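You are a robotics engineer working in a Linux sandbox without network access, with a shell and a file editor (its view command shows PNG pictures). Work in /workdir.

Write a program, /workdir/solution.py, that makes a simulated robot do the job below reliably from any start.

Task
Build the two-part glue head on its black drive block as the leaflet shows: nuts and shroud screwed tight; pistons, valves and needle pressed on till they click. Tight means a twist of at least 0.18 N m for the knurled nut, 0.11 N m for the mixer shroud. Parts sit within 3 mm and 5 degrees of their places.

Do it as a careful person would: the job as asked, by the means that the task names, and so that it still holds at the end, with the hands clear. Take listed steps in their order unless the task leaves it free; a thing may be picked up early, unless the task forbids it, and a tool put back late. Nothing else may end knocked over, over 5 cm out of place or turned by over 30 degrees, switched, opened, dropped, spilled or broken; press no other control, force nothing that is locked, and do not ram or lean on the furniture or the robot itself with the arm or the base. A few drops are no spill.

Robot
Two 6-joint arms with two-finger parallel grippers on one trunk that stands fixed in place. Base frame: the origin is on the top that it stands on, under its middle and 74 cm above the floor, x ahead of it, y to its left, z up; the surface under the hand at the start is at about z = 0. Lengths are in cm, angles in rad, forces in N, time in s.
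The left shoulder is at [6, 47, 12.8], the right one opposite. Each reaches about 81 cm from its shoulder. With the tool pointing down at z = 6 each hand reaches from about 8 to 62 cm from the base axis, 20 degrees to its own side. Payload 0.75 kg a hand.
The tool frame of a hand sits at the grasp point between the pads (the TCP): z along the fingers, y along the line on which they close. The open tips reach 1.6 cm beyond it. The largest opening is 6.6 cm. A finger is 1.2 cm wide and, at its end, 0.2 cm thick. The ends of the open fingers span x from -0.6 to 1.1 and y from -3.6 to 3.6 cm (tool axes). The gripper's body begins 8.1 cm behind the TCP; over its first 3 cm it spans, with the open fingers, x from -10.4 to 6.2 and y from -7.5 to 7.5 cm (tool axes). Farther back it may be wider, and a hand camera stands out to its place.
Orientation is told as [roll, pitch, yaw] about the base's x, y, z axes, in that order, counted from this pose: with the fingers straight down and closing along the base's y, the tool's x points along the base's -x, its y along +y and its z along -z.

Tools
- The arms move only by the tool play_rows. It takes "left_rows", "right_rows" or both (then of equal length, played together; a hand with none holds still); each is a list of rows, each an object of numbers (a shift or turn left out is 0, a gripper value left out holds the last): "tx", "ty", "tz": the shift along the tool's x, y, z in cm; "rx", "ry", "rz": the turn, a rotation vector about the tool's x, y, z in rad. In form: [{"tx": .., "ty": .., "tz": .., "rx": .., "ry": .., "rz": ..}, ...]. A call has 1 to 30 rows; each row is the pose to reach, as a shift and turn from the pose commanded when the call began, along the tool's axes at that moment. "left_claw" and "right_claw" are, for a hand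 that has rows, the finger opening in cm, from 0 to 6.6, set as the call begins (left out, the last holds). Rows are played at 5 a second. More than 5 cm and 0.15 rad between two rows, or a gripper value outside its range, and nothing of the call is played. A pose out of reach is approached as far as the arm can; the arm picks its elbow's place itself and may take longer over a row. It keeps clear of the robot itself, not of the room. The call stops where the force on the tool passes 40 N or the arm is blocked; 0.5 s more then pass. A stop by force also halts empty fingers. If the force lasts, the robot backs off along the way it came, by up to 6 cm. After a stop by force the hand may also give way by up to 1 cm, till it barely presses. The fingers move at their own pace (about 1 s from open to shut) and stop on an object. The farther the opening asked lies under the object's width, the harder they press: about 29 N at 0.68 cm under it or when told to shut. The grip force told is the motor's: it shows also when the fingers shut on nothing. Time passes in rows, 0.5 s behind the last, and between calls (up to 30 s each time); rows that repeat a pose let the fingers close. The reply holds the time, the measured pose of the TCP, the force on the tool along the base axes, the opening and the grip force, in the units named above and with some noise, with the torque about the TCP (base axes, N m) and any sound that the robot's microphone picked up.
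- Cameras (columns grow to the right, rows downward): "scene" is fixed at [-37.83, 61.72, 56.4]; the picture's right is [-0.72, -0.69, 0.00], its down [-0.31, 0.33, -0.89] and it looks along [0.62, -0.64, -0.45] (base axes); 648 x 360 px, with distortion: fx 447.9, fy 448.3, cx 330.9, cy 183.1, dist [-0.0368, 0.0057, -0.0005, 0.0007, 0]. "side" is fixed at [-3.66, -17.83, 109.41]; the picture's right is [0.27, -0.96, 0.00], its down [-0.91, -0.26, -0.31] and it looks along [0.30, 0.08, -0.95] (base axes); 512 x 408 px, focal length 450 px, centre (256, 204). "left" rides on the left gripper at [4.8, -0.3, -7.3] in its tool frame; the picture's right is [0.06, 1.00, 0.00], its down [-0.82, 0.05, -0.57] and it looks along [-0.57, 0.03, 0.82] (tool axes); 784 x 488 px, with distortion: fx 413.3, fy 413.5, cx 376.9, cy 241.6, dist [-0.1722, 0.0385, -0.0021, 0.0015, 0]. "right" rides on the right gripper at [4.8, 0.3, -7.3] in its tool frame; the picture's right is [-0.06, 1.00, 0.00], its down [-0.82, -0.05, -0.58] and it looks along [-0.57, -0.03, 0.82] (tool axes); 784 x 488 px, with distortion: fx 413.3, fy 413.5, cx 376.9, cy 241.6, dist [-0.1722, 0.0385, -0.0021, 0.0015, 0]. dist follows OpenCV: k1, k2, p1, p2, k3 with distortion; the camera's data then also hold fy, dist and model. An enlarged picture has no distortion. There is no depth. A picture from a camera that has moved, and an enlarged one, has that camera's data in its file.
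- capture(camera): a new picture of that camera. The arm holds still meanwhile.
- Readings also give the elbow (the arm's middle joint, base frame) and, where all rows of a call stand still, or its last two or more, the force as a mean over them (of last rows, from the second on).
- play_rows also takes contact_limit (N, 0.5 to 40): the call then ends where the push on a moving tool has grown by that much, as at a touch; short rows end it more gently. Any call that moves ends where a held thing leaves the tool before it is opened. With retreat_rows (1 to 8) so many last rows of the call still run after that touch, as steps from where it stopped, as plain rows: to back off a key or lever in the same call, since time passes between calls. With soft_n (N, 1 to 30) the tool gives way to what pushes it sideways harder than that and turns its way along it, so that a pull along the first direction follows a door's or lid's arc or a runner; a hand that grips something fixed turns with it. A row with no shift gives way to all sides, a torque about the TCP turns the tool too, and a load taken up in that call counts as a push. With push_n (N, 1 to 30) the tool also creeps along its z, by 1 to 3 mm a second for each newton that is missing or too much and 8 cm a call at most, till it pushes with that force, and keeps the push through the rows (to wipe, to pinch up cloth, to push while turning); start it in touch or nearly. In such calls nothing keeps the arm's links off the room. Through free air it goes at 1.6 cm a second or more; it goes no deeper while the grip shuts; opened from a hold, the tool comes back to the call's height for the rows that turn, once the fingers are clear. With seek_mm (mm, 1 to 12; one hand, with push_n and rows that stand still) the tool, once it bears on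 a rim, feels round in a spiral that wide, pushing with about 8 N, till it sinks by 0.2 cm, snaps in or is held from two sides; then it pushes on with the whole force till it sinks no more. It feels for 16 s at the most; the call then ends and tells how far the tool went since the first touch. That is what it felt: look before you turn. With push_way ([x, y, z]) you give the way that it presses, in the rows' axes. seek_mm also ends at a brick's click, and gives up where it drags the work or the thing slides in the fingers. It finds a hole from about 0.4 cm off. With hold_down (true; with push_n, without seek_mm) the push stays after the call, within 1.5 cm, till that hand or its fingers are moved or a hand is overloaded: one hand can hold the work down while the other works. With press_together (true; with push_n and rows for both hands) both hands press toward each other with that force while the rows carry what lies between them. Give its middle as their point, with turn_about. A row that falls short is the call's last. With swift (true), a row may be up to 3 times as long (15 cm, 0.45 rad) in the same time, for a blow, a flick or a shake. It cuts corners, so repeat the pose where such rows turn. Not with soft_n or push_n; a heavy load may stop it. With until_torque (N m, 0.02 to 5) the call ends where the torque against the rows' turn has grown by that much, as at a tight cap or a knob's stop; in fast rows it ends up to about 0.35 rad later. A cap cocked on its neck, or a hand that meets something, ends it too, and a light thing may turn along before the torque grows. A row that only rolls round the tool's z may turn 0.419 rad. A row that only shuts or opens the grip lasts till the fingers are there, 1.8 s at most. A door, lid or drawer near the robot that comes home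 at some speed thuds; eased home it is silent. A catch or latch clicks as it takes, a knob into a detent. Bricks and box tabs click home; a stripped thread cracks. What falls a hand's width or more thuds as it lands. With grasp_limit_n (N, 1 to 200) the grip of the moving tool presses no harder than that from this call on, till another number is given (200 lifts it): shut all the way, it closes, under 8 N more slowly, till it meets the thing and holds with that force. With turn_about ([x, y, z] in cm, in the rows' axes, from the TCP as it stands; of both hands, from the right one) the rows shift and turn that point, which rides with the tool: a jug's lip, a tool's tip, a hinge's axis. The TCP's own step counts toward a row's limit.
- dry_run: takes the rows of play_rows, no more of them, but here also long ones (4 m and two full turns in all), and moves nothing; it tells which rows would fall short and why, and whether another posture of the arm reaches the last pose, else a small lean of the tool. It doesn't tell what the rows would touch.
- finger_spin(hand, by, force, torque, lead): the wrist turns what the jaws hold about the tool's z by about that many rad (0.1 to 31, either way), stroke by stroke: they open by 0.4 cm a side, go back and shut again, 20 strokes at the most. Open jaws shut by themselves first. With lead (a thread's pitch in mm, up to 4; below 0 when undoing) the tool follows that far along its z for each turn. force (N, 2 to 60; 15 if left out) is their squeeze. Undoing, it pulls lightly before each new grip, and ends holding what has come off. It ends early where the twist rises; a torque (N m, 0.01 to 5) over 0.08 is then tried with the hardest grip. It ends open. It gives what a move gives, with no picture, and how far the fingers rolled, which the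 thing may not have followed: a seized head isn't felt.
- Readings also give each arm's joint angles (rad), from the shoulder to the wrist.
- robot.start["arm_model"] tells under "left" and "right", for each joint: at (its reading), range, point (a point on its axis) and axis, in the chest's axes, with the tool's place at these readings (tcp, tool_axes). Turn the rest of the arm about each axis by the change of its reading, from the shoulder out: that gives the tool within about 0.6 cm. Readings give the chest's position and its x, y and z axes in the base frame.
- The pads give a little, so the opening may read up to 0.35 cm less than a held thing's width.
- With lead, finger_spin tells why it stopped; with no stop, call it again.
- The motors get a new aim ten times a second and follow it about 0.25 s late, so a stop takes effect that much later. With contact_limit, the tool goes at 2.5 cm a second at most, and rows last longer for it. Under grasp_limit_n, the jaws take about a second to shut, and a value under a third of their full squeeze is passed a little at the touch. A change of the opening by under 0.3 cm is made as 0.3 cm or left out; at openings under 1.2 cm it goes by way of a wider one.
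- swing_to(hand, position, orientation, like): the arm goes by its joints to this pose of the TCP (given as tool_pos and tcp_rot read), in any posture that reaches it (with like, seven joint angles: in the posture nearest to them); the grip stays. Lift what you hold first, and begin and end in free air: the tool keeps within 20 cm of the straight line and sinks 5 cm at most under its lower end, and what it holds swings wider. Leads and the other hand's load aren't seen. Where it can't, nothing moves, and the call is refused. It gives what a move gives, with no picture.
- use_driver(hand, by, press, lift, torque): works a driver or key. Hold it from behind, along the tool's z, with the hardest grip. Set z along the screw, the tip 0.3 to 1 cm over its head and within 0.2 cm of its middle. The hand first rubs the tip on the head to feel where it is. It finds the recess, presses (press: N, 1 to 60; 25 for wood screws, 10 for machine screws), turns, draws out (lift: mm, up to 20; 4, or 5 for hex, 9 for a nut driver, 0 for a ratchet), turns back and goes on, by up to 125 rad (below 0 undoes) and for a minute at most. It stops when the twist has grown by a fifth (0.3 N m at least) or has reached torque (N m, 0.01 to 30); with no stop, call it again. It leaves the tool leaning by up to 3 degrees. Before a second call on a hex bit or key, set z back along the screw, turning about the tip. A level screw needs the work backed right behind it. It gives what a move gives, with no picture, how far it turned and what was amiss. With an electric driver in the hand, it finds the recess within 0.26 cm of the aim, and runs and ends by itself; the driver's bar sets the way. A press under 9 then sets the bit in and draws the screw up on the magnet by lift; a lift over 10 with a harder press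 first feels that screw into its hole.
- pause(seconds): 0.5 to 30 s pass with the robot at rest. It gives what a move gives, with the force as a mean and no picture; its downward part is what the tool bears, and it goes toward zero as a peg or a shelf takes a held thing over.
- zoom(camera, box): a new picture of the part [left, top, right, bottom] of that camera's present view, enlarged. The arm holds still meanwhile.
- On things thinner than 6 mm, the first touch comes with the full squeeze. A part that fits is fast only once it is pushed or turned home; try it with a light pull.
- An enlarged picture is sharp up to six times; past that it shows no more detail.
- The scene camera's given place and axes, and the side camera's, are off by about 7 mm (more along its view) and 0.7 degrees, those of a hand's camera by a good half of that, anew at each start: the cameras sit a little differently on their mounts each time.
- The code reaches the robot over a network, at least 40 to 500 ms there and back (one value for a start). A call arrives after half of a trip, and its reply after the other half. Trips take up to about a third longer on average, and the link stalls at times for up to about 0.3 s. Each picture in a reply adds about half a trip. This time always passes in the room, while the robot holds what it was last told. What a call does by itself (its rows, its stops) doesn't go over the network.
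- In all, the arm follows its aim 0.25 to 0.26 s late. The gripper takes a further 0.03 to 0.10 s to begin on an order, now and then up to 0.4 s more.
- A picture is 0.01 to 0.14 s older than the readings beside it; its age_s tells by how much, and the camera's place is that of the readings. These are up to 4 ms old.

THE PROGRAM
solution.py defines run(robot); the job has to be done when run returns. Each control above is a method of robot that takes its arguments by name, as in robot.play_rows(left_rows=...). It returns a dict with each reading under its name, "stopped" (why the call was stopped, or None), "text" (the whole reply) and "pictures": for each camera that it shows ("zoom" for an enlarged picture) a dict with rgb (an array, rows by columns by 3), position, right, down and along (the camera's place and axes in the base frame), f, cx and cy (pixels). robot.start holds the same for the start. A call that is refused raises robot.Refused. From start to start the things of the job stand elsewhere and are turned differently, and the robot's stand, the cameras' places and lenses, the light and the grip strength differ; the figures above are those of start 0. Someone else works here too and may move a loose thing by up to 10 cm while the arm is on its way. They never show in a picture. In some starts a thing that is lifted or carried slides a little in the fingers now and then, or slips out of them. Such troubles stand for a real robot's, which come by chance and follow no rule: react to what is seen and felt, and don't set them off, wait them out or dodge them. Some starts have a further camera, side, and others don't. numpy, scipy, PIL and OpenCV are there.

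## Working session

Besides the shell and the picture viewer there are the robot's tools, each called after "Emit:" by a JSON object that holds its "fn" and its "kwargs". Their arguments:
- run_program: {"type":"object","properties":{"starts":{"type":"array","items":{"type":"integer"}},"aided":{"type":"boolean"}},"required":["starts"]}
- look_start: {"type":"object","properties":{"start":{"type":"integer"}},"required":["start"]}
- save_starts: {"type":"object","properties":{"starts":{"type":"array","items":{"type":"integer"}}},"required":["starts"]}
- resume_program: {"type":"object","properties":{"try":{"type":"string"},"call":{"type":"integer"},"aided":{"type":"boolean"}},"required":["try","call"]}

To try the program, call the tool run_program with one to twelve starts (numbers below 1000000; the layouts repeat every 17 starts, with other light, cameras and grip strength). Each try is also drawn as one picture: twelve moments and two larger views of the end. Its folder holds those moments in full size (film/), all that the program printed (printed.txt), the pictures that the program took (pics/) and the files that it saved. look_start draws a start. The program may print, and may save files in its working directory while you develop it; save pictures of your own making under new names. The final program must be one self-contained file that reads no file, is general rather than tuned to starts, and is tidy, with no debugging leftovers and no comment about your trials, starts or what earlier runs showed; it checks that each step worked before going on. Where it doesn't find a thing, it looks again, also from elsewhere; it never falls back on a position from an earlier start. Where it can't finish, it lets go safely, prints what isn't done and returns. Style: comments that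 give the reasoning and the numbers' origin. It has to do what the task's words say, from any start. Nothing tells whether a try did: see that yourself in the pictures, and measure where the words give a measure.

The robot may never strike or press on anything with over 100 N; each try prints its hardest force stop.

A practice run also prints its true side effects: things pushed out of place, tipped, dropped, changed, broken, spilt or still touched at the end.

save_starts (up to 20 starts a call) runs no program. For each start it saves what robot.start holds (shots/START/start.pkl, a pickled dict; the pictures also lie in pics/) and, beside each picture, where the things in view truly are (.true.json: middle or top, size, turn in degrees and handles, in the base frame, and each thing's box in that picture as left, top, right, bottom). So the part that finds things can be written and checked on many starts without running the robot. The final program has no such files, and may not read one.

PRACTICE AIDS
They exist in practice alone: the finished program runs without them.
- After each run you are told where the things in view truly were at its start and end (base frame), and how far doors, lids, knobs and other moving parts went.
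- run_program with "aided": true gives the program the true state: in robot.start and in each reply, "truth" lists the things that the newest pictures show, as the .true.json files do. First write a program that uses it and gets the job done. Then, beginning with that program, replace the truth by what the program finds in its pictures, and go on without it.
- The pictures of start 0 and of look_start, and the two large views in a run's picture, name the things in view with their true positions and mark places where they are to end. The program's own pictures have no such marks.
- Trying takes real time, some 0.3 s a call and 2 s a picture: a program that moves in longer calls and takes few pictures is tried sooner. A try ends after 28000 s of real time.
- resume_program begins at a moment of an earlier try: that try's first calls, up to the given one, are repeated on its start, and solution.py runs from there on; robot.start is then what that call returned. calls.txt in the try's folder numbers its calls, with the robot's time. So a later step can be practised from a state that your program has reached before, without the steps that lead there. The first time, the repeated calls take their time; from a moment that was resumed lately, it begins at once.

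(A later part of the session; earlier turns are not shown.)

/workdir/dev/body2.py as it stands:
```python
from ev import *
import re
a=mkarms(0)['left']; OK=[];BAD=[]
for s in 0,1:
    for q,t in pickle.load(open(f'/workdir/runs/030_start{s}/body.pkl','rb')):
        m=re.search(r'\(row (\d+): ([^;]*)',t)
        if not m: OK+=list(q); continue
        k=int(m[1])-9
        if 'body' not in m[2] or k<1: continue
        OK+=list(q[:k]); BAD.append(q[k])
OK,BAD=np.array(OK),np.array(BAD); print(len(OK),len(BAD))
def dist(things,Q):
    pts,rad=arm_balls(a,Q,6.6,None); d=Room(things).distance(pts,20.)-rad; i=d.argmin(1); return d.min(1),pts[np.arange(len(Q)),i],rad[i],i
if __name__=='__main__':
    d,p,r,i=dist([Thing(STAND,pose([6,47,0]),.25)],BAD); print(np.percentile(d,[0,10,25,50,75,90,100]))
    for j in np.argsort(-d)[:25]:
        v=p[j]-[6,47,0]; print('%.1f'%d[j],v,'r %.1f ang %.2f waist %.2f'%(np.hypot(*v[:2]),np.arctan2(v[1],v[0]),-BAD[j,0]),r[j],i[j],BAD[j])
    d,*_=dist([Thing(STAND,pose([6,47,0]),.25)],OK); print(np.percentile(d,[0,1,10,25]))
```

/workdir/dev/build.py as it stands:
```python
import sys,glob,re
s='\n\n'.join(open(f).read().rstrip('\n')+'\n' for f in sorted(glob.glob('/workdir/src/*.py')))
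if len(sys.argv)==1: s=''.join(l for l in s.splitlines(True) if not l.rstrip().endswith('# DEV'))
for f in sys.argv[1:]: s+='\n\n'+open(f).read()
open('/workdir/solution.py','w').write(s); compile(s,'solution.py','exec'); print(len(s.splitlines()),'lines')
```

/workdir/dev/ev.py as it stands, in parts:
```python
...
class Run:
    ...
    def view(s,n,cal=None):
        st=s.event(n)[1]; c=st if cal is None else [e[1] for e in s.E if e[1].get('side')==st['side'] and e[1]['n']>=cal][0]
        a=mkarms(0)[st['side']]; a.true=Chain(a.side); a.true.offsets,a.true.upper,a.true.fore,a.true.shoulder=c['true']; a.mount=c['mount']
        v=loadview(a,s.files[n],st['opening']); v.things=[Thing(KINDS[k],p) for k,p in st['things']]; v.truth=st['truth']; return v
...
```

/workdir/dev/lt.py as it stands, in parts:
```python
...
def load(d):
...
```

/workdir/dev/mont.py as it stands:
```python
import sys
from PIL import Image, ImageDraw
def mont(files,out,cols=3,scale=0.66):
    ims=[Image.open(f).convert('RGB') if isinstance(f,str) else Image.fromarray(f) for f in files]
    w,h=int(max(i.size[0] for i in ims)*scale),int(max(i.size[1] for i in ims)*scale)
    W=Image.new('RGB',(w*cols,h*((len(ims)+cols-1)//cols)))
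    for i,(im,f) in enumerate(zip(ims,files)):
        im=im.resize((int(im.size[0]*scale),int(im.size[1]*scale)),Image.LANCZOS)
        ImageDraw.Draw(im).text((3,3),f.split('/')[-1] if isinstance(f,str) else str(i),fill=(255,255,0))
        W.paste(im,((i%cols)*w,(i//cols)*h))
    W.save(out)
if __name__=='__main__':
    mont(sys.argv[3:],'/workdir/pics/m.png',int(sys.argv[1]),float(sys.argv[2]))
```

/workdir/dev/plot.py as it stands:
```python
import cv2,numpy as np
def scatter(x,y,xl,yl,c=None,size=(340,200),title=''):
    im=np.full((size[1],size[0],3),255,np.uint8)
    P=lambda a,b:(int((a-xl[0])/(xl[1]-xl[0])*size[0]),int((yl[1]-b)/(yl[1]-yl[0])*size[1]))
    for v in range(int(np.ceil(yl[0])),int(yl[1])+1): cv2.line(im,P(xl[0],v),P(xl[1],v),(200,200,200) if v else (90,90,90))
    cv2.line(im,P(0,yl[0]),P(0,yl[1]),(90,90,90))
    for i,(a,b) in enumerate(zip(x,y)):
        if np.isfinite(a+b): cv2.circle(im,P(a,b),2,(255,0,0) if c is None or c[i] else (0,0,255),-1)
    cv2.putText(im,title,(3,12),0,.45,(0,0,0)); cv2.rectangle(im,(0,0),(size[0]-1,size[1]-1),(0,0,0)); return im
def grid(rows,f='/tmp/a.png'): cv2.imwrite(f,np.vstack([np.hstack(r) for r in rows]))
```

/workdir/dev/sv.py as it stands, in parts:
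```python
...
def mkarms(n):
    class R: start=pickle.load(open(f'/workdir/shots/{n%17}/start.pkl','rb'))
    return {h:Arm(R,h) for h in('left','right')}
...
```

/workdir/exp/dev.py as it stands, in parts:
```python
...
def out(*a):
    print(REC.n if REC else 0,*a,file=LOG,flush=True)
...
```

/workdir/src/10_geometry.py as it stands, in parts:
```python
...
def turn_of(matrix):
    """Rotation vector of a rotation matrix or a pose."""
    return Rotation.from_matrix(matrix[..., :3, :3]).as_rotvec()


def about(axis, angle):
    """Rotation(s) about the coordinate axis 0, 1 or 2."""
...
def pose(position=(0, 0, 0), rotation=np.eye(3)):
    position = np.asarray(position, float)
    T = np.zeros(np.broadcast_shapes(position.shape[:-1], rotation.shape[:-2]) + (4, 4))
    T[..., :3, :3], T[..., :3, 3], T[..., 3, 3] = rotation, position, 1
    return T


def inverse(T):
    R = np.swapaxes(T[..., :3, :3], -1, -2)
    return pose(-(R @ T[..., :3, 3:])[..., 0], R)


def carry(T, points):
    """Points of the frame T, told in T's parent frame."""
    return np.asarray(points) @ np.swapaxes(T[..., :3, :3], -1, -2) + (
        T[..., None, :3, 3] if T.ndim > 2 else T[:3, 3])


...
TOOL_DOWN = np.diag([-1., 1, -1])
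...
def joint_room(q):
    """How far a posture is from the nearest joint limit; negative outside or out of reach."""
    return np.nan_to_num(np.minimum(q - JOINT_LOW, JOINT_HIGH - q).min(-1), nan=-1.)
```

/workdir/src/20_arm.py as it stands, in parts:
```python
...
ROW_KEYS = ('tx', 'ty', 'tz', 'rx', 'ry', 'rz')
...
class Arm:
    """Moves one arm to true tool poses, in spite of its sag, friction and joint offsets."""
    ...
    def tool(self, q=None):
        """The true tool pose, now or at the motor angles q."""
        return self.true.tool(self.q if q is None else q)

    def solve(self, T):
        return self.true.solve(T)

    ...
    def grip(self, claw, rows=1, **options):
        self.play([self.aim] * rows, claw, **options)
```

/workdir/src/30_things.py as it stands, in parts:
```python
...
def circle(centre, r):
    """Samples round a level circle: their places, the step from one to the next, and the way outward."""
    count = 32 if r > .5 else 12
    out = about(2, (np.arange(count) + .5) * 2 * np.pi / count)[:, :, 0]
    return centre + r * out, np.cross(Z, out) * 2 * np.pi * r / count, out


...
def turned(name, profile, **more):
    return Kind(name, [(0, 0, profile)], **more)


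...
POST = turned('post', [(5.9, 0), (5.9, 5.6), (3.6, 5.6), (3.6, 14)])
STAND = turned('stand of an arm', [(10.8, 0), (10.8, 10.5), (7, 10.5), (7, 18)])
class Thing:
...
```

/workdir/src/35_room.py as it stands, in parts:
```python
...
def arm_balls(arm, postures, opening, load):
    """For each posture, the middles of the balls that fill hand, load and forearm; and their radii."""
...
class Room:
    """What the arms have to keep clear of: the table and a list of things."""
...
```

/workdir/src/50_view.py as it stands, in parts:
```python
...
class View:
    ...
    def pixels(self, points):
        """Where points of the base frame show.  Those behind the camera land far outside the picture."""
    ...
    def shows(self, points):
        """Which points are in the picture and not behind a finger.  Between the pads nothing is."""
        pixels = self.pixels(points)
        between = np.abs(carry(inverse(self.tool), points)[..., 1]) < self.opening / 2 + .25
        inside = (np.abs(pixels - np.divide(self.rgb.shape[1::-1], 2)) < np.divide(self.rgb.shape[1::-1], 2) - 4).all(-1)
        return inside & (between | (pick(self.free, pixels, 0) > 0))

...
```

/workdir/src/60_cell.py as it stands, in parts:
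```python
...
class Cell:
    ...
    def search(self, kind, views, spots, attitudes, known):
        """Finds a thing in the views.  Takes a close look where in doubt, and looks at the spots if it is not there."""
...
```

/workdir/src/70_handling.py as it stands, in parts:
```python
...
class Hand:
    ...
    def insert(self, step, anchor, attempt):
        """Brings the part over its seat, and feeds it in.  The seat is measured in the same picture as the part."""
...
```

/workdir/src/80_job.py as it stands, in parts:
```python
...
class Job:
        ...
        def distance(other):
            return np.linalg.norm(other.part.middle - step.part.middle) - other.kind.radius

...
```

```bash
cd /workdir/dev; cat > body5.py <<'EOF'
from body2 import *
from plot import *
S=[Thing(STAND,pose([6,47,0]),.25)]
d,p,r,i=dist(S,BAD); print(np.percentile(d,[0,10,25,50,75,90,100]))
v=p-[6,47,0]; ang=np.arctan2(v[:,1],v[:,0]); T=a.chain.tool(BAD); lean=np.arccos(-T[:,2,2]); fing=i<60
rr=np.hypot(v[:,0],v[:,1])-r
tc=T[:,:3,3]-[6,47,0]
grid([[scatter(ang,d,(-2.2,.5),(-3,3),fing,(450,260),'clear vs azimuth (blue=finger)'),scatter(v[:,2],d,(0,20),(-3,3),fing,(450,260),'clear vs z')],
      [scatter(lean,d,(0,1.1),(-3,3),fing,(450,260),'vs lean'),scatter(i,d,(0,85),(-3,3),fing,(450,260),'vs ball')]])
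print(fing.mean())
EOF
OMP_NUM_THREADS=1 python3 body5.py
```

```text
4868 383
[-3.39 -1.94 -1.52 -1.01 -0.55 -0.18  0.7 ]
0.24281984334203655
```

View /tmp/a.png

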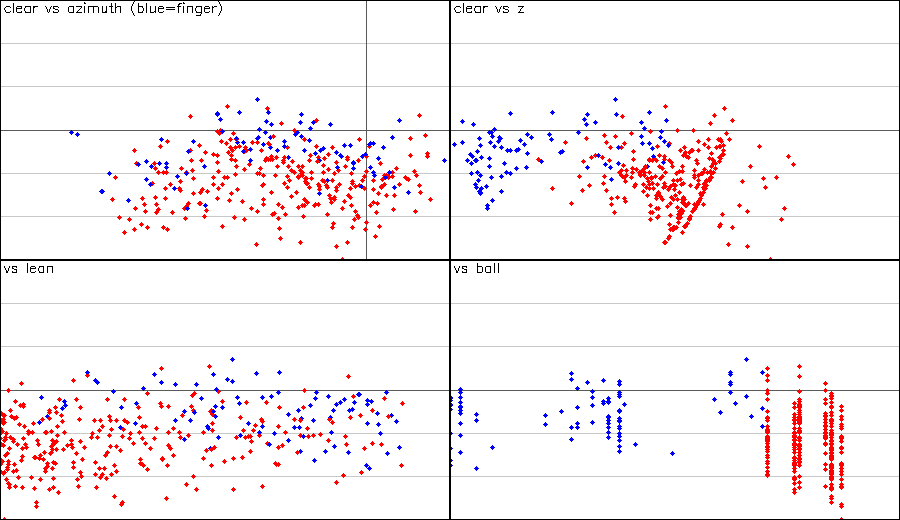

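```bash
cd /workdir; cat > exp/body2.py <<'EOF'
import pickle,re
def log(*a): pass
def run(robot):
    arm=Arm(robot,'left'); seed=int(abs(robot.start['left_tool_pos'][0])*100); rng=np.random.default_rng(seed); out=[]
    for opening in (0,6.6,3.):
        arm.grip(opening,6); n0=len(out)
        while len(out)<n0+130:
            a=rng.uniform(-1.45,.5); u=np.array([np.cos(a),np.sin(a),0]); p=np.array([6,47,rng.uniform(.3,11) if rng.random()<.6 else rng.uniform(.3,5)])
            R=about(2,a+rng.normal(0,.25))@about(1,rng.uniform(.5,1.15))@about(2,rng.normal(0,.25)+np.pi*0)@TOOL_DOWN
            if R[:,2]@u>0: R=about(2,np.pi)@R
            Ts=np.array([pose(p+u*d,R) for d in np.linspace(16.5,9,21)]); q=arm.solve(Ts); ok=joint_room(q)>0
            n=ok.argmin() if not ok.all() else 21
            if n<14: continue
            q=q[:n]
            if np.abs(np.diff(q,axis=0)).max()>.3: continue
            path=np.r_[np.linspace(arm.q,q[0],10)[1:-1]+np.outer(np.sin(np.linspace(.3,2.8,8)),[0,-.1,-.2,0,0,0]),q]
            steps=inverse(arm.aim)@arm.chain.tool(path)
            try: rep=robot.dry_run(left_rows=[dict(zip(ROW_KEYS,map(float,row))) for row in np.c_[steps[:,:3,3],turn_of(steps)]])
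            except robot.Refused as e: continue
            out.append((q,rep['text'],opening,{k:v for k,v in rep.items() if k!='text' and k!='pictures'}))
    print(out[0][1][:300],list(out[0][3])[:30])
    pickle.dump(out,open('body.pkl','wb'))
EOF
python3 dev/build.py exp/body2.py; cat > /tmp/t.py <<'EOF'
import sys; sys.path.insert(0,'/workdir/dev')
from sv import *
arm=mkarms(0)['left']; rng=np.random.default_rng(0); good=0
for i in range(300):
    a=rng.uniform(-1.45,.5); u=np.array([np.cos(a),np.sin(a),0]); p=np.array([6,47,rng.uniform(.3,11)])
    R=about(2,a+rng.normal(0,.25))@about(1,rng.uniform(.5,1.15))@about(2,rng.normal(0,.25))@TOOL_DOWN
    q=arm.solve(np.array([pose(p+u*d,R) for d in np.linspace(16.5,9,21)])); ok=joint_room(q)>0; good+=ok[:14].all()
print(good,R[:,2]@u)
EOF
python3 /tmp/t.py
```

```text
2064 lines
279 -0.8899532924601888
```

Emit:
{"fn": "run_program", "kwargs": {"starts": [0,1], "aided": true}}

```text
start 0: the program ran to its end; ended at 47 s after 393 calls; force stops 0; side effects: none; picture: runs/034_start0/film.png
truly, at the start (base frame, cm): resin barrel middle [3.7, 22.8, 2.5], turned 87.0 degrees; hardener barrel middle [39.4, -3.7, 2.5], turned 37.0 degrees; manifold middle [31.8, 17.0, 3.0], turned -30.0 degrees; mixer tube middle [20.6, -0.2, 4.2], turned 5.0 degrees; large piston middle [32.2, -3.3, 0.9], turned -14.0 degrees; small piston middle [40.1, -13.2, 0.9], turned 108.0 degrees; knurled nut middle [32.6, 25.5, 1.1], turned 178.0 degrees; check valve middle [12.2, -10.3, 0.7], turned -27.0 degrees; knurled nut middle [36.8, -38.8, 1.1], turned 77.0 degrees; check valve middle [41.3, 3.7, 0.7], turned -66.0 degrees; mixer shroud middle [12.1, -18.7, 1.4], turned -157.0 degrees; dosing needle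 middle [32.4, -23.1, 1.4], turned 67.0 degrees; parts box middle [61.7, 38.4, 2.3], turned -87.0 degrees; peg board middle [30.2, -23.2, 0.9], turned -69.0 degrees; push fitting middle [57.1, -45.3, 1.8], turned -94.0 degrees; push fitting middle [57.1, -50.3, 1.8], turned -89.0 degrees
truly, at the end (base frame, cm): resin barrel middle [3.7, 22.8, 2.5], turned 87.0 degrees; hardener barrel middle [39.4, -3.7, 2.5], turned 37.0 degrees; manifold middle [31.8, 17.0, 3.0], turned -30.0 degrees; mixer tube middle [20.6, -0.2, 4.2], turned 5.0 degrees; large piston middle [32.2, -3.3, 0.9], turned -14.0 degrees; small piston middle [40.1, -13.2, 0.9], turned 108.0 degrees; knurled nut middle [32.6, 25.5, 1.1], turned 178.0 degrees; check valve middle [12.2, -10.3, 0.7], turned -27.0 degrees; knurled nut middle [36.8, -38.8, 1.1], turned 77.0 degrees; check valve middle [41.3, 3.7, 0.7], turned -66.0 degrees; mixer shroud middle [12.1, -18.7, 1.4], turned -157.0 degrees; dosing needle middle [32.4, -23.1, 1.4], turned 67.0 degrees; parts box middle [61.7, 38.4, 2.3], turned -87.0 degrees; peg board middle [30.2, -23.2, 0.9], turned -69.0 degrees; push fitting middle [57.1, -45.3, 1.8], turned -94.0 degrees; push fitting middle [57.1, -50.3, 1.8], turned -89.0 degrees
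left hand would fall short: row 22, 23, 24, 25, 26, 27, 28, 29 (row 22: the arm would meet the robot's body; short by 0.6 cm and 0.0 rad; no clear posture reaches the last pose from here) ['stopped', 'left hand would fall short', 'truth']

start 1: the program ran to its end; ended at 66 s after 393 calls; force stops 0; side effects: none; picture: runs/034_start1/film.png
truly, at the start (base frame, cm): resin barrel middle [24.3, 27.1, 2.5], turned 97.0 degrees; hardener barrel middle [27.6, -9.9, 2.5], turned -47.0 degrees; manifold middle [36.1, 24.6, 3.0], turned -119.0 degrees; mixer tube middle [16.4, 0.7, 3.4], turned 49.0 degrees; large piston middle [37.3, 3.2, 0.9], turned 49.0 degrees; small piston middle [21.5, -24.3, 0.9], turned -148.0 degrees; knurled nut middle [13.5, 18.4, 1.1], turned 78.0 degrees; check valve middle [37.5, -28.0, 0.7], turned -54.0 degrees; knurled nut middle [13.3, -29.0, 1.1], turned -14.0 degrees; check valve middle [9.0, 2.0, 0.7], turned 77.0 degrees; mixer shroud middle [21.8, -13.3, 1.4], turned 55.0 degrees; dosing needle middle [39.3, 9.0, 0.6], turned -179.0 degrees; push fitting middle [57.1, -45.4, 1.8], turned -92.0 degrees; push fitting middle [57.1, -40.3, 1.8], turned -89.0 degrees; leaflet middle [54.3, 7.5, 13.3], turned -94.0 degrees; push fitting middle [57.1, -35.3, 1.8], turned -94.0 degrees
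truly, at the end (base frame, cm): resin barrel middle [24.3, 27.1, 2.5], turned 97.0 degrees; hardener barrel middle [27.6, -9.9, 2.5], turned -47.0 degrees; manifold middle [36.1, 24.6, 3.0], turned -119.0 degrees; mixer tube middle [16.4, 0.7, 3.4], turned 49.0 degrees; large piston middle [37.3, 3.2, 0.9], turned 49.0 degrees; small piston middle [21.5, -24.3, 0.9], turned -148.0 degrees; knurled nut middle [13.5, 18.4, 1.1], turned 78.0 degrees; check valve middle [37.5, -28.0, 0.7], turned -54.0 degrees; knurled nut middle [13.3, -29.0, 1.1], turned -14.0 degrees; check valve middle [9.0, 2.0, 0.7], turned 77.0 degrees; mixer shroud middle [21.8, -13.3, 1.4], turned 55.0 degrees; dosing needle middle [39.3, 9.0, 0.6], turned -179.0 degrees; push fitting middle [57.1, -45.4, 1.8], turned -92.0 degrees; push fitting middle [57.1, -40.3, 1.8], turned -89.0 degrees; leaflet middle [54.3, 7.5, 13.3], turned -94.0 degrees; push fitting middle [57.1, -35.3, 1.8], turned -94.0 degrees
left hand would fall short: row 21, 22, 23, 24, 25, 26, 27, 28, 29 (row 21: the arm would meet the robot's body; short by 0.4 cm and 0.0 rad; no clear posture reaches the last pose from here; it does with the tool turned by [-0.332, 0.244, 0.332] rad about the base axes) ['stopped', 'left hand would fall short', 'truth']
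```

```bash
cd /workdir; python3 dev/build.py exp/dev.py; cd dev; cat > body6.py <<'EOF'
from ev import *
import re
from plot import *
a=mkarms(0)['left']; B=[]; O=[]
for s in 0,1:
    for q,t,op,_ in pickle.load(open(f'/workdir/runs/034_start{s}/body.pkl','rb')):
        m=re.search(r'\(row (\d+): ([^;]*); short by ([\d.]+)',t)
        if not m or 'body' not in m[2]: continue
        k=int(m[1])-9
        if k<1: continue
        B.append((q[k]+q[k-1])/2); O.append(op)
B,O=np.array(B),np.array(O)
if __name__=='__main__':
    print(len(B)); rows=[]
    for op in 0,3,6.6:
        Q=B[O==op]; pts,rad=arm_balls(a,Q,op,None); S=Room([Thing(STAND,pose([6,47,0]),.25)]); d=S.distance(pts,20.)-rad; i=d.argmin(1); p=pts[np.arange(len(Q)),i]-[6,47,0]; d=d.min(1)
        T=a.chain.tool(Q); tip=carry(T,[[.25,0,1.6]])[:,0]-[6,47,0]; r=np.hypot(*tip[:,:2].T); ang=np.arctan2(tip[:,1],tip[:,0])
        rows.append([scatter(ang,r,(-1.6,.6),(7,14),tip[:,2]<3,(400,230),'op %s: tip r vs az (blue z<3)'%op),scatter(tip[:,2],r,(-1,11),(7,14),np.abs(ang+.8)<.3,(400,230),'tip r vs z (blue diag)'),scatter(ang,d,(-1.6,.6),(-3,3),i<60,(400,230),'clear vs az')])
    grid(rows)
EOF
OMP_NUM_THREADS=1 python3 body6.py
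```

```text
2104 lines
744
```

View /tmp/a.png

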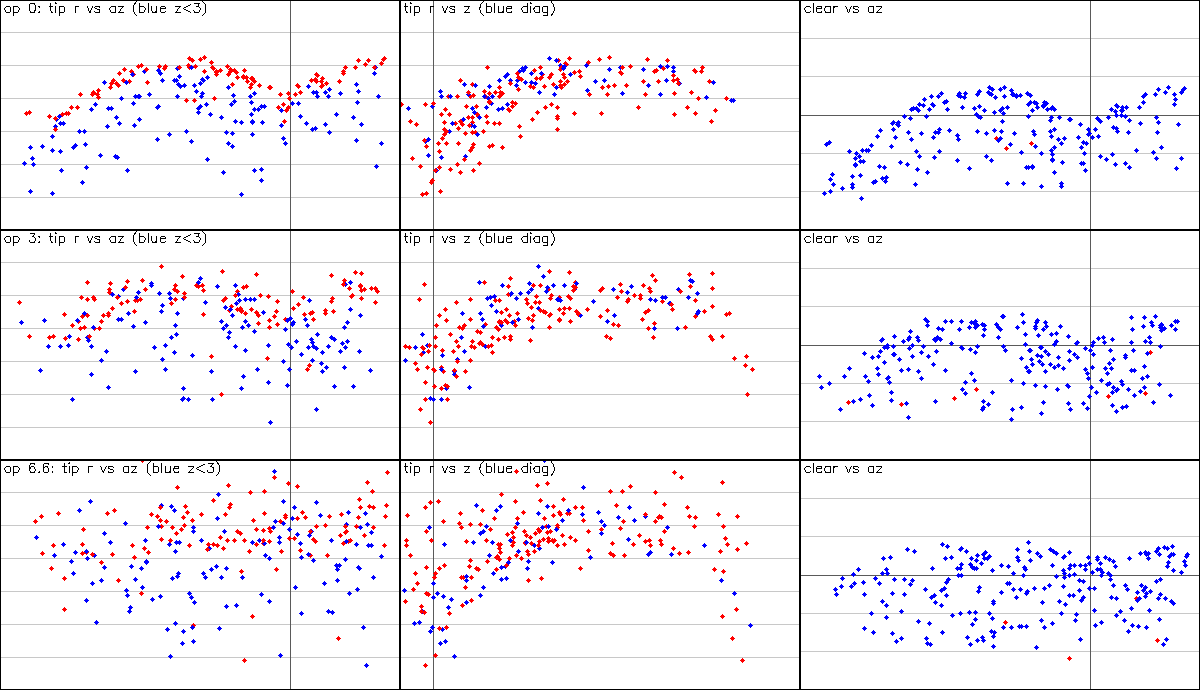

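```bash
cd /workdir/dev; cat > body7.py <<'EOF'
from body6 import *
import body2
B2=(body2.BAD); O2=np.full(len(B2),6.6)
def prep(Q,O):
    P,R=arm_balls(a,Q,O,None); return P[:,:-5]-[6,47,0],R[:-5]
P,R=prep(B,O); P2,R2=prep(B2,O2)
def dist(x,P,R):
    cx,cy,z0,z1,r=x[:5]
    dz=np.maximum(np.maximum(z0-P[...,2],P[...,2]-z1),0)
    d=np.sqrt((P[...,0]-cx)**2+(np.abs(P[...,1])-cy)**2+dz**2)-r-R
    return d
f=least_squares(lambda x:dist(x,P,R).min(1),[5.5,3.5,4.3,7,5.5],loss='soft_l1',f_scale=.2); print(f.x,np.percentile(f.fun,[0,1,10,50,90,99,100]))
d=dist(f.x,P2,R2); i=d.argmin(1); d=d.min(1)
for lo,hi in (0,60),(60,72),(72,74),(74,76),(76,80): 
    s=(i>=lo)&(i<hi)
    if s.any(): print(lo,s.sum(),np.percentile(d[s],[0,10,50,90,100]))
Po,_=prep(body2.OK,np.full(len(body2.OK),6.6)); print('ok',np.percentile(dist(f.x,Po,R).min(1),[0,1,5]))
d1=dist(f.x,P,R); i1=d1.argmin(1); d1=d1.min(1); p=P[np.arange(len(P)),i1]
p2=P2[np.arange(len(P2)),i]
grid([[scatter(np.arctan2(p[:,1],p[:,0]),d1,(-1.8,.8),(-2,2),O==0,(400,230),'vs az'),scatter(p[:,2],d1,(-1,12),(-2,2),O==0,(400,230),'vs z'),scatter(i1,d1,(0,80),(-2,2),O==0,(400,230),'ball')],
[scatter(np.arctan2(p2[:,1],p2[:,0]),d,(-2,.8),(-2,4),i<60,(400,230),'old vs az'),scatter(p2[:,2],d,(-1,18),(-2,4),i<60,(400,230),'vs z'),scatter(i,d,(0,80),(-2,4),i<60,(400,230),'ball')]])
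EOF
OMP_NUM_THREADS=1 python3 body7.py
```

```text
4868 383
[3.67 2.43 6.5  4.95 7.66] [-2.87 -0.85 -0.33 -0.    0.29  0.64  1.29]
0 183 [-1.08 -0.72 -0.34  0.03  1.53]
60 98 [-1.79 -1.32 -0.78 -0.16  0.22]
72 72 [-2.84 -1.79 -1.03 -0.58  2.2 ]
74 30 [-3.05 -2.68 -0.93 -0.57  0.05]
ok [-2.84 -1.49 -0.46]
```

View /tmp/a.png

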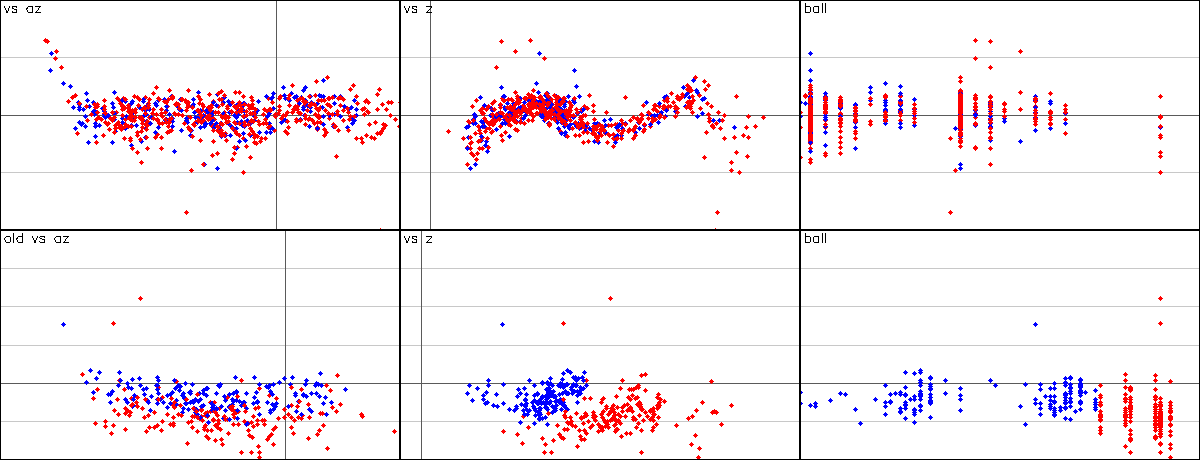

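```bash
cd /workdir/dev; sed -i 's/^f=least_squares.*/f=min((least_squares(lambda x:dist(x,P,R).min(1),x0,loss="soft_l1",f_scale=.1,bounds=([0,0,1,6.2,2],[9,9,5,12,9])) for x0 in ([5.5,3.5,3.8,7.5,5.5],[7,5,3,8,3.5])),key=lambda f:f.cost); print(f.x,np.percentile(f.fun,[0,1,10,50,90,99,100]))/' body7.py; OMP_NUM_THREADS=1 python3 body7.py; cat > body8.py <<'EOF'
from body7 import *
def d2(x,P,R):
    c=x.reshape(-1,4); Q=P.copy(); Q[...,1]=np.abs(Q[...,1])
    return (np.linalg.norm(Q[...,None,:]-c[:,:3],axis=-1)-c[:,3]).min(-1)-R
for x0 in ([5.5,3.5,3.8,5.5,5.5,3.5,7.5,5.5,-1,3.5,4,5.5],[5.5,3.5,3.8,5.5,5.5,3.5,7.5,5.5,-1,3.5,4,5.5,-1,3.5,7.5,5.5]):
    f=least_squares(lambda x:d2(x,P[:,:60],R[:60]).min(1),x0,loss='soft_l1',f_scale=.1); print(f.x.reshape(-1,4),np.percentile(f.fun,[0,1,10,50,90,99,100]))
EOF
OMP_NUM_THREADS=1 python3 body8.py | tail -7
```

```text
4868 383
[3.98 2.67 5.   6.26 6.93] [-3.45 -1.3  -0.53  0.01  0.28  0.73  1.43]
0 143 [-0.9  -0.65 -0.22  0.19  1.74]
60 128 [-1.66 -1.28 -0.83 -0.23  0.46]
72 76 [-3.38 -1.87 -0.99 -0.49  2.21]
74 36 [-3.63 -3.04 -1.25 -0.52 -0.07]
ok [-3.39 -1.89 -0.63]
[[3.91 2.57 5.94 7.22]
 [4.68 3.13 6.26 6.24]
 [0.84 8.77 4.07 1.65]] [-3.4  -1.02 -0.3  -0.    0.26  0.4   0.49]
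[[ 2.91  1.31  6.33  6.38]
 [ 3.91  2.57  5.94  7.22]
 [ 0.85  8.77  4.07  1.65]
 [-1.    3.5   7.5   5.5 ]] [-3.4  -1.02 -0.3  -0.    0.26  0.4   0.49]
```

```bash
cd /workdir/dev; grep -B3 "robot's body" ../runs/031_start31/log.txt ../runs/033_start46/log.txt | cut -c1-170 | head -12; cat > body9.py <<'EOF'
from body6 import *
import body2
P,R=arm_balls(a,B,O,None); P=P[:,:60]-[6,47,0]; R=R[:60]
def d3(x,P,R):
    x0,hx,hy,zc,hz,r,e=x
    s=np.hypot(np.abs(P[...,0]-x0)-hx,np.abs(P[...,1])-hy)
    return np.hypot(np.maximum(s-e,0),np.maximum(np.abs(P[...,2]-zc)-hz,0))-r-R
for x0 in ([1.5,2.5,2.6,5.9,1.5,4,3],[1.,3.5,3.6,5.9,2,5,1]):
    f=least_squares(lambda x:d3(x,P,R).min(1),x0,loss='soft_l1',f_scale=.1); print(f.x,np.percentile(f.fun,[0,1,10,50,90,99,100]))
P2,R2=arm_balls(a,body2.BAD,6.6,None); d=d3(f.x,P2[:,:-5]-[6,47,0],R2[:-5]); print(np.percentile(d.min(1),[0,10,50,90,97,99,100]))
EOF
OMP_NUM_THREADS=1 python3 body9.py
```

```text
../runs/031_start31/log.txt-409   gripped 1.37 [ 0.09 -0.08  0.1 ] B 1
../runs/031_start31/log.txt-412   in hand q 0.59 a 76 [-0.08 -0.01  0.07] [-1.  -0.5 -0. ] err [-0.08  0.06 -0.16] tilt 1/0 
../runs/031_start31/log.txt-412   anchor q 0.43 a 107 [ 0.09 -0.04  0.02] [-0.1 -0.3 -0.1] err [-0.04 -0.01 -0.11] tilt 0/0 
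../runs/031_start31/log.txt:415    ! right hand out of reach, approached as far as the arm can: row 1 (row 1: the arm would meet the robot's body; 
--
../runs/033_start46/log.txt-475 PLAN mixer shroud [ 21.78 -34.98   1.24] right lean 68  cost 8.0 (5.1 1.4) seat
../runs/033_start46/log.txt-477   before q 0.61 a 84 [ 0.09 -0.14 -0.05] [0.  1.1 0.2] err [ 0.02  0.33 -0.21] tilt 96/95 
../runs/033_start46/log.txt-482   gripped 2.07 [ 0.02 -0.04 -0.03] B -3
../runs/033_start46/log.txt:483    ! right hand out of reach, approached as far as the arm can: row 2 (row 2: the arm would meet the robot's body; 
../runs/033_start46/log.txt:484    ! right hand out of reach, approached as far as the arm can: row 1 (row 1: the arm would meet the robot's body; 
4868 383
[ 2.34  1.07  2.27  6.27  2.83 -0.12  7.78] [-0.51 -0.32 -0.15  0.02  0.1   0.31  0.49]
[-887.2   890.37    2.12    6.28    2.83   -0.13    8.05] [-0.52 -0.32 -0.15  0.02  0.09  0.33  0.68]
[-1.94 -1.48 -0.6  -0.18  0.01  0.38  1.69]
```

```bash
cd /workdir/dev; cat > body9.py <<'EOF'
from body6 import *
import body2
P,R=arm_balls(a,B,O,None); P=P[:,:60]-[6,47,0]; R=R[:60]
def d3(x,P,R):
    x0,hx,hy,zc,hz,r,e=x
    s=np.hypot(np.abs(P[...,0]-x0)-hx,np.abs(P[...,1])-hy)-e; t=np.abs(P[...,2]-zc)-hz
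    return np.hypot(np.maximum(s,0),np.maximum(t,0))+np.minimum(np.maximum(s,t),0)-r-R
for x0 in ([1.5,2.5,2.6,5.9,1.5,4,3],[1.,3.5,3.6,5.9,2,5,1]):
    f=least_squares(lambda x:d3(x,P,R).min(1),x0,loss='soft_l1',f_scale=.1,bounds=([-3,0,0,3,0,0,0],[5,8,8,9,5,9,9])); print(f.x,np.percentile(f.fun,[0,1,10,50,90,99,100]))
P2,R2=arm_balls(a,body2.BAD,6.6,None); d=d3(f.x,P2[:,:-5]-[6,47,0],R2[:-5]); print(np.percentile(d.min(1),[0,10,50,90,97,99,100]))
for run,n in ('033_start46',483),('033_start46',484),('031_start31',415),('033_start53',107),('033_start53',116),('033_start47',118),('033_start47',120):
    r=Run(run); name,k,rep=r.calls[n-1]; h='left' if 'left_rows' in k else 'right'; b=mkarms(0)[h]; q=np.delete(np.array(rep[h+'_joint angles']),2)
    P,R=arm_balls(b,q,rep[h+'_opening'],None); d=d3(f.x,P[0,:-5]-[6,47 if h=='left' else -47,0],R[:-5]); e=Room([Thing(POST,pose())]).distance(P,20.)[0]-R
    print(run,n,q,'stand %.1f ball %d post %.1f ball %d'%(d.min(),d.argmin(),e.min(),e.argmin()),P[0,e.argmin()],b.chain.tool(q)[:3,3])
EOF
OMP_NUM_THREADS=1 python3 body9.py
```

```text
4868 383
[2.55 1.08 2.41 5.97 2.52 0.   7.33] [-0.4  -0.3  -0.17 -0.    0.17  0.41  0.69]
[2.55 1.08 2.41 5.97 2.52 0.   7.33] [-0.4  -0.3  -0.17 -0.    0.17  0.41  0.69]
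[-1.78 -1.22 -0.47 -0.03  0.13  0.75  1.71]
033_start46 483 [ 1.34 -0.4   2.76 -0.75  0.92  1.49] stand 0.4 ball 72 post 16.0 ball 76 [ 13.13 -33.23  15.52] [ 20.04 -34.65   4.6 ]
033_start46 484 [ 1.34 -0.43  2.74 -0.73  0.95  1.46] stand 1.1 ball 72 post 16.0 ball 76 [ 13.13 -33.01  16.43] [ 20.07 -34.34   5.52]
031_start31 415 [ 1.34  0.25  1.51  0.04  1.45 -0.03] stand 28.9 ball 72 post 10.0 ball 65 [ 9.43 -3.77 24.4 ] [14.65 -6.47 14.9 ]
033_start53 107 [ 1.03 -0.07  2.44  0.    1.38  0.01] stand 0.3 ball 2 post 16.0 ball 76 [16.65 29.25 15.72] [12.75 35.69  5.12]
033_start53 116 [ 1.03  0.07  2.39 -0.    1.46  0.01] stand 0.0 ball 2 post 16.0 ball 76 [17.34 28.01 13.94] [12.68 35.88  4.71]
033_start47 118 [ 0.93 -0.07  2.36  0.18  1.54  0.21] stand 1.2 ball 32 post 16.0 ball 76 [ 18.12 -28.52  18.17] [ 11.4  -33.56   8.24]
033_start47 120 [ 0.89 -0.03  2.42  0.2   1.47  0.21] stand 0.2 ball 32 post 16.0 ball 76 [ 18.29 -29.66  15.88] [ 11.01 -34.46   6.23]
```

```bash
cd /workdir/dev; cat > /tmp/t.py <<'EOF'
import sys; sys.path.insert(0,'/workdir/dev')
from ev import *
ims=[]
for run,n in ('033_start53',114),('033_start47',115),('033_start47',117),('033_start47',122):
    r=Run(run); v=r.view(n); y=47 if v.arm.side=='left' else -47
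    k=turned('s',[(10.6,0),(10.6,.8),(7,.8),(7,7)])
    im=v.raw.copy(); im=np.clip(im.astype(float)*1.6,0,255).astype(np.uint8)
    for rr,z,c in (10.2,0,(255,255,0)),(11,0,(255,0,0)),(7,1,(0,255,255)):
        p=np.array([6,y,z])+rr*about(2,np.linspace(0,6.28,120))[:,:,0]
        for x in v.pixels(p[v.shows(p)]): cv2.circle(im,tuple(x.astype(int)),1,c,-1)
    ims.append(im)
mont(ims,'/tmp/a.png',2,.7)
EOF
python3 /tmp/t.py; awk '$1>=462 && $1<=530' ../runs/033_start46/log.txt | cut -c1-150 | head -40
```

```text
464   before q 0.54 a 82 [ 0.03 -0.14 -0.04] [-0.  -0.2 -0.1] err [ 0.05  0.28 -0.09] tilt 96/95 
469   gripped 2.07 [ 0.    0.03 -0.01] B 0
470    ! stopped in row 2 (right hand): the held thing left the tool; the commanded pose is now the measured one
471 TROUBLE Lost('it slipped out of the fingers')
471 find mixer shroud 
473 find mixer shroud [ 21.78 -35.02] z-0.1 c0.84 q0.52 s0.94; [ 21.82 -35.31] z-0.0 c0.74 q0.32 s0.69
475 find mixer shroud [ 21.78 -34.98] z-0.1 c0.89 q0.49 s0.93; [ 21.83 -35.18] z-0.1 c0.80 q0.36 s0.76
475 PLAN mixer shroud [ 21.78 -34.98   1.24] right lean 68  cost 8.0 (5.1 1.4) seat
477   before q 0.61 a 84 [ 0.09 -0.14 -0.05] [0.  1.1 0.2] err [ 0.02  0.33 -0.21] tilt 96/95 
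482   gripped 2.07 [ 0.02 -0.04 -0.03] B -3
483    ! right hand out of reach, approached as far as the arm can: row 2 (row 2: the arm would meet the robot's body; 
484    ! right hand out of reach, approached as far as the arm can: row 1 (row 1: the arm would meet the robot's body; 
493 TROUBLE Trouble('the hand met something')
493 PLAN mixer shroud [ 21.67 -34.74   1.2 ] right lean 112  cost 13.0 (1.6 1.1) ('lay', array([ 14.71, -30.  ]))
495   before q 0.22 a 70 [ 0.04  0.58 -0.  ] [-0.  -0.1 -2.4] err [-0.05  0.7  -0.2 ] tilt 97/95 
495 TROUBLE Lost('it is not where it was')
495 find mixer shroud 
497 find mixer shroud [ 21.85 -35.83] z-0.1 c0.81 q0.49 s0.89; [ 21.85 -35.83] z-0.1 c0.81 q0.48 s0.89
499 find mixer shroud [ 21.88 -35.83] z-0.1 c0.88 q0.48 s0.92; [ 21.88 -35.83] z-0.1 c0.88 q0.48 s0.92
499 PLAN mixer shroud [ 21.88 -35.83   1.21] right lean 112  cost 12.9 (1.1 0.7) ('lay', array([ 16.11, -23.08]))
501   before q 0.50 a 70 [-0.03 -0.09  0.05] [ 0.  -0.5  0. ] err [ 0.05  0.27 -0.14] tilt 95/95 
504   gripped 2.08 [-0.1   0.06  0.16] B -1
507   in hand q 0.52 a 70 [-0.03  0.02 -0.08] [-0.1  0.3  0.3] err [ 0.09  0.2  -0.09] tilt 94/95 
513 PLAN mixer shroud [ 17.5 -25.5   1.3] right lean 68  cost 4.6 (2.3 1.4) seat
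515   before q 0.15 a 89 [ 0.21 -0.06 -0.02] [ 0.   2.4 -1.5] err [ 0.74  0.46 -0.12] tilt 97/95 
515 TROUBLE Lost('it is not where it was')
515 find mixer shroud 
517 find mixer shroud [ 16.89 -26.14] z-0.1 c0.84 q0.48 s0.90; [ 16.92 -26.17] z-0.1 c0.84 q0.47 s0.90
519 find mixer shroud [ 16.9  -26.12] z-0.1 c0.91 q0.47 s0.93; [ 16.92 -26.14] z-0.1 c0.91 q0.47 s0.93
519 PLAN mixer shroud [ 16.9  -26.12   1.21] right lean 45  cost 5.3 (2.6 2.0) seat
521   before q 0.58 a 81 [ 0.02  0.   -0.06] [0.  1.5 0.2] err [ 0.11  0.03 -0.25] tilt 96/95 
525   gripped 2.08 [-0.01 -0.04  0.1 ] B 1
528   in hand q 0.61 a 66 [0.01 0.02 0.02] [-0.1 -0.1 -0.1] err [-0.02  0.02 -0.28] tilt 0/1 
528   anchor q 0.57 a 35 [-0.01  0.08 -0.02] [-0.1  0.   0.1] err [ 0.12 -0.05 -0.07] tilt 0/0 
```

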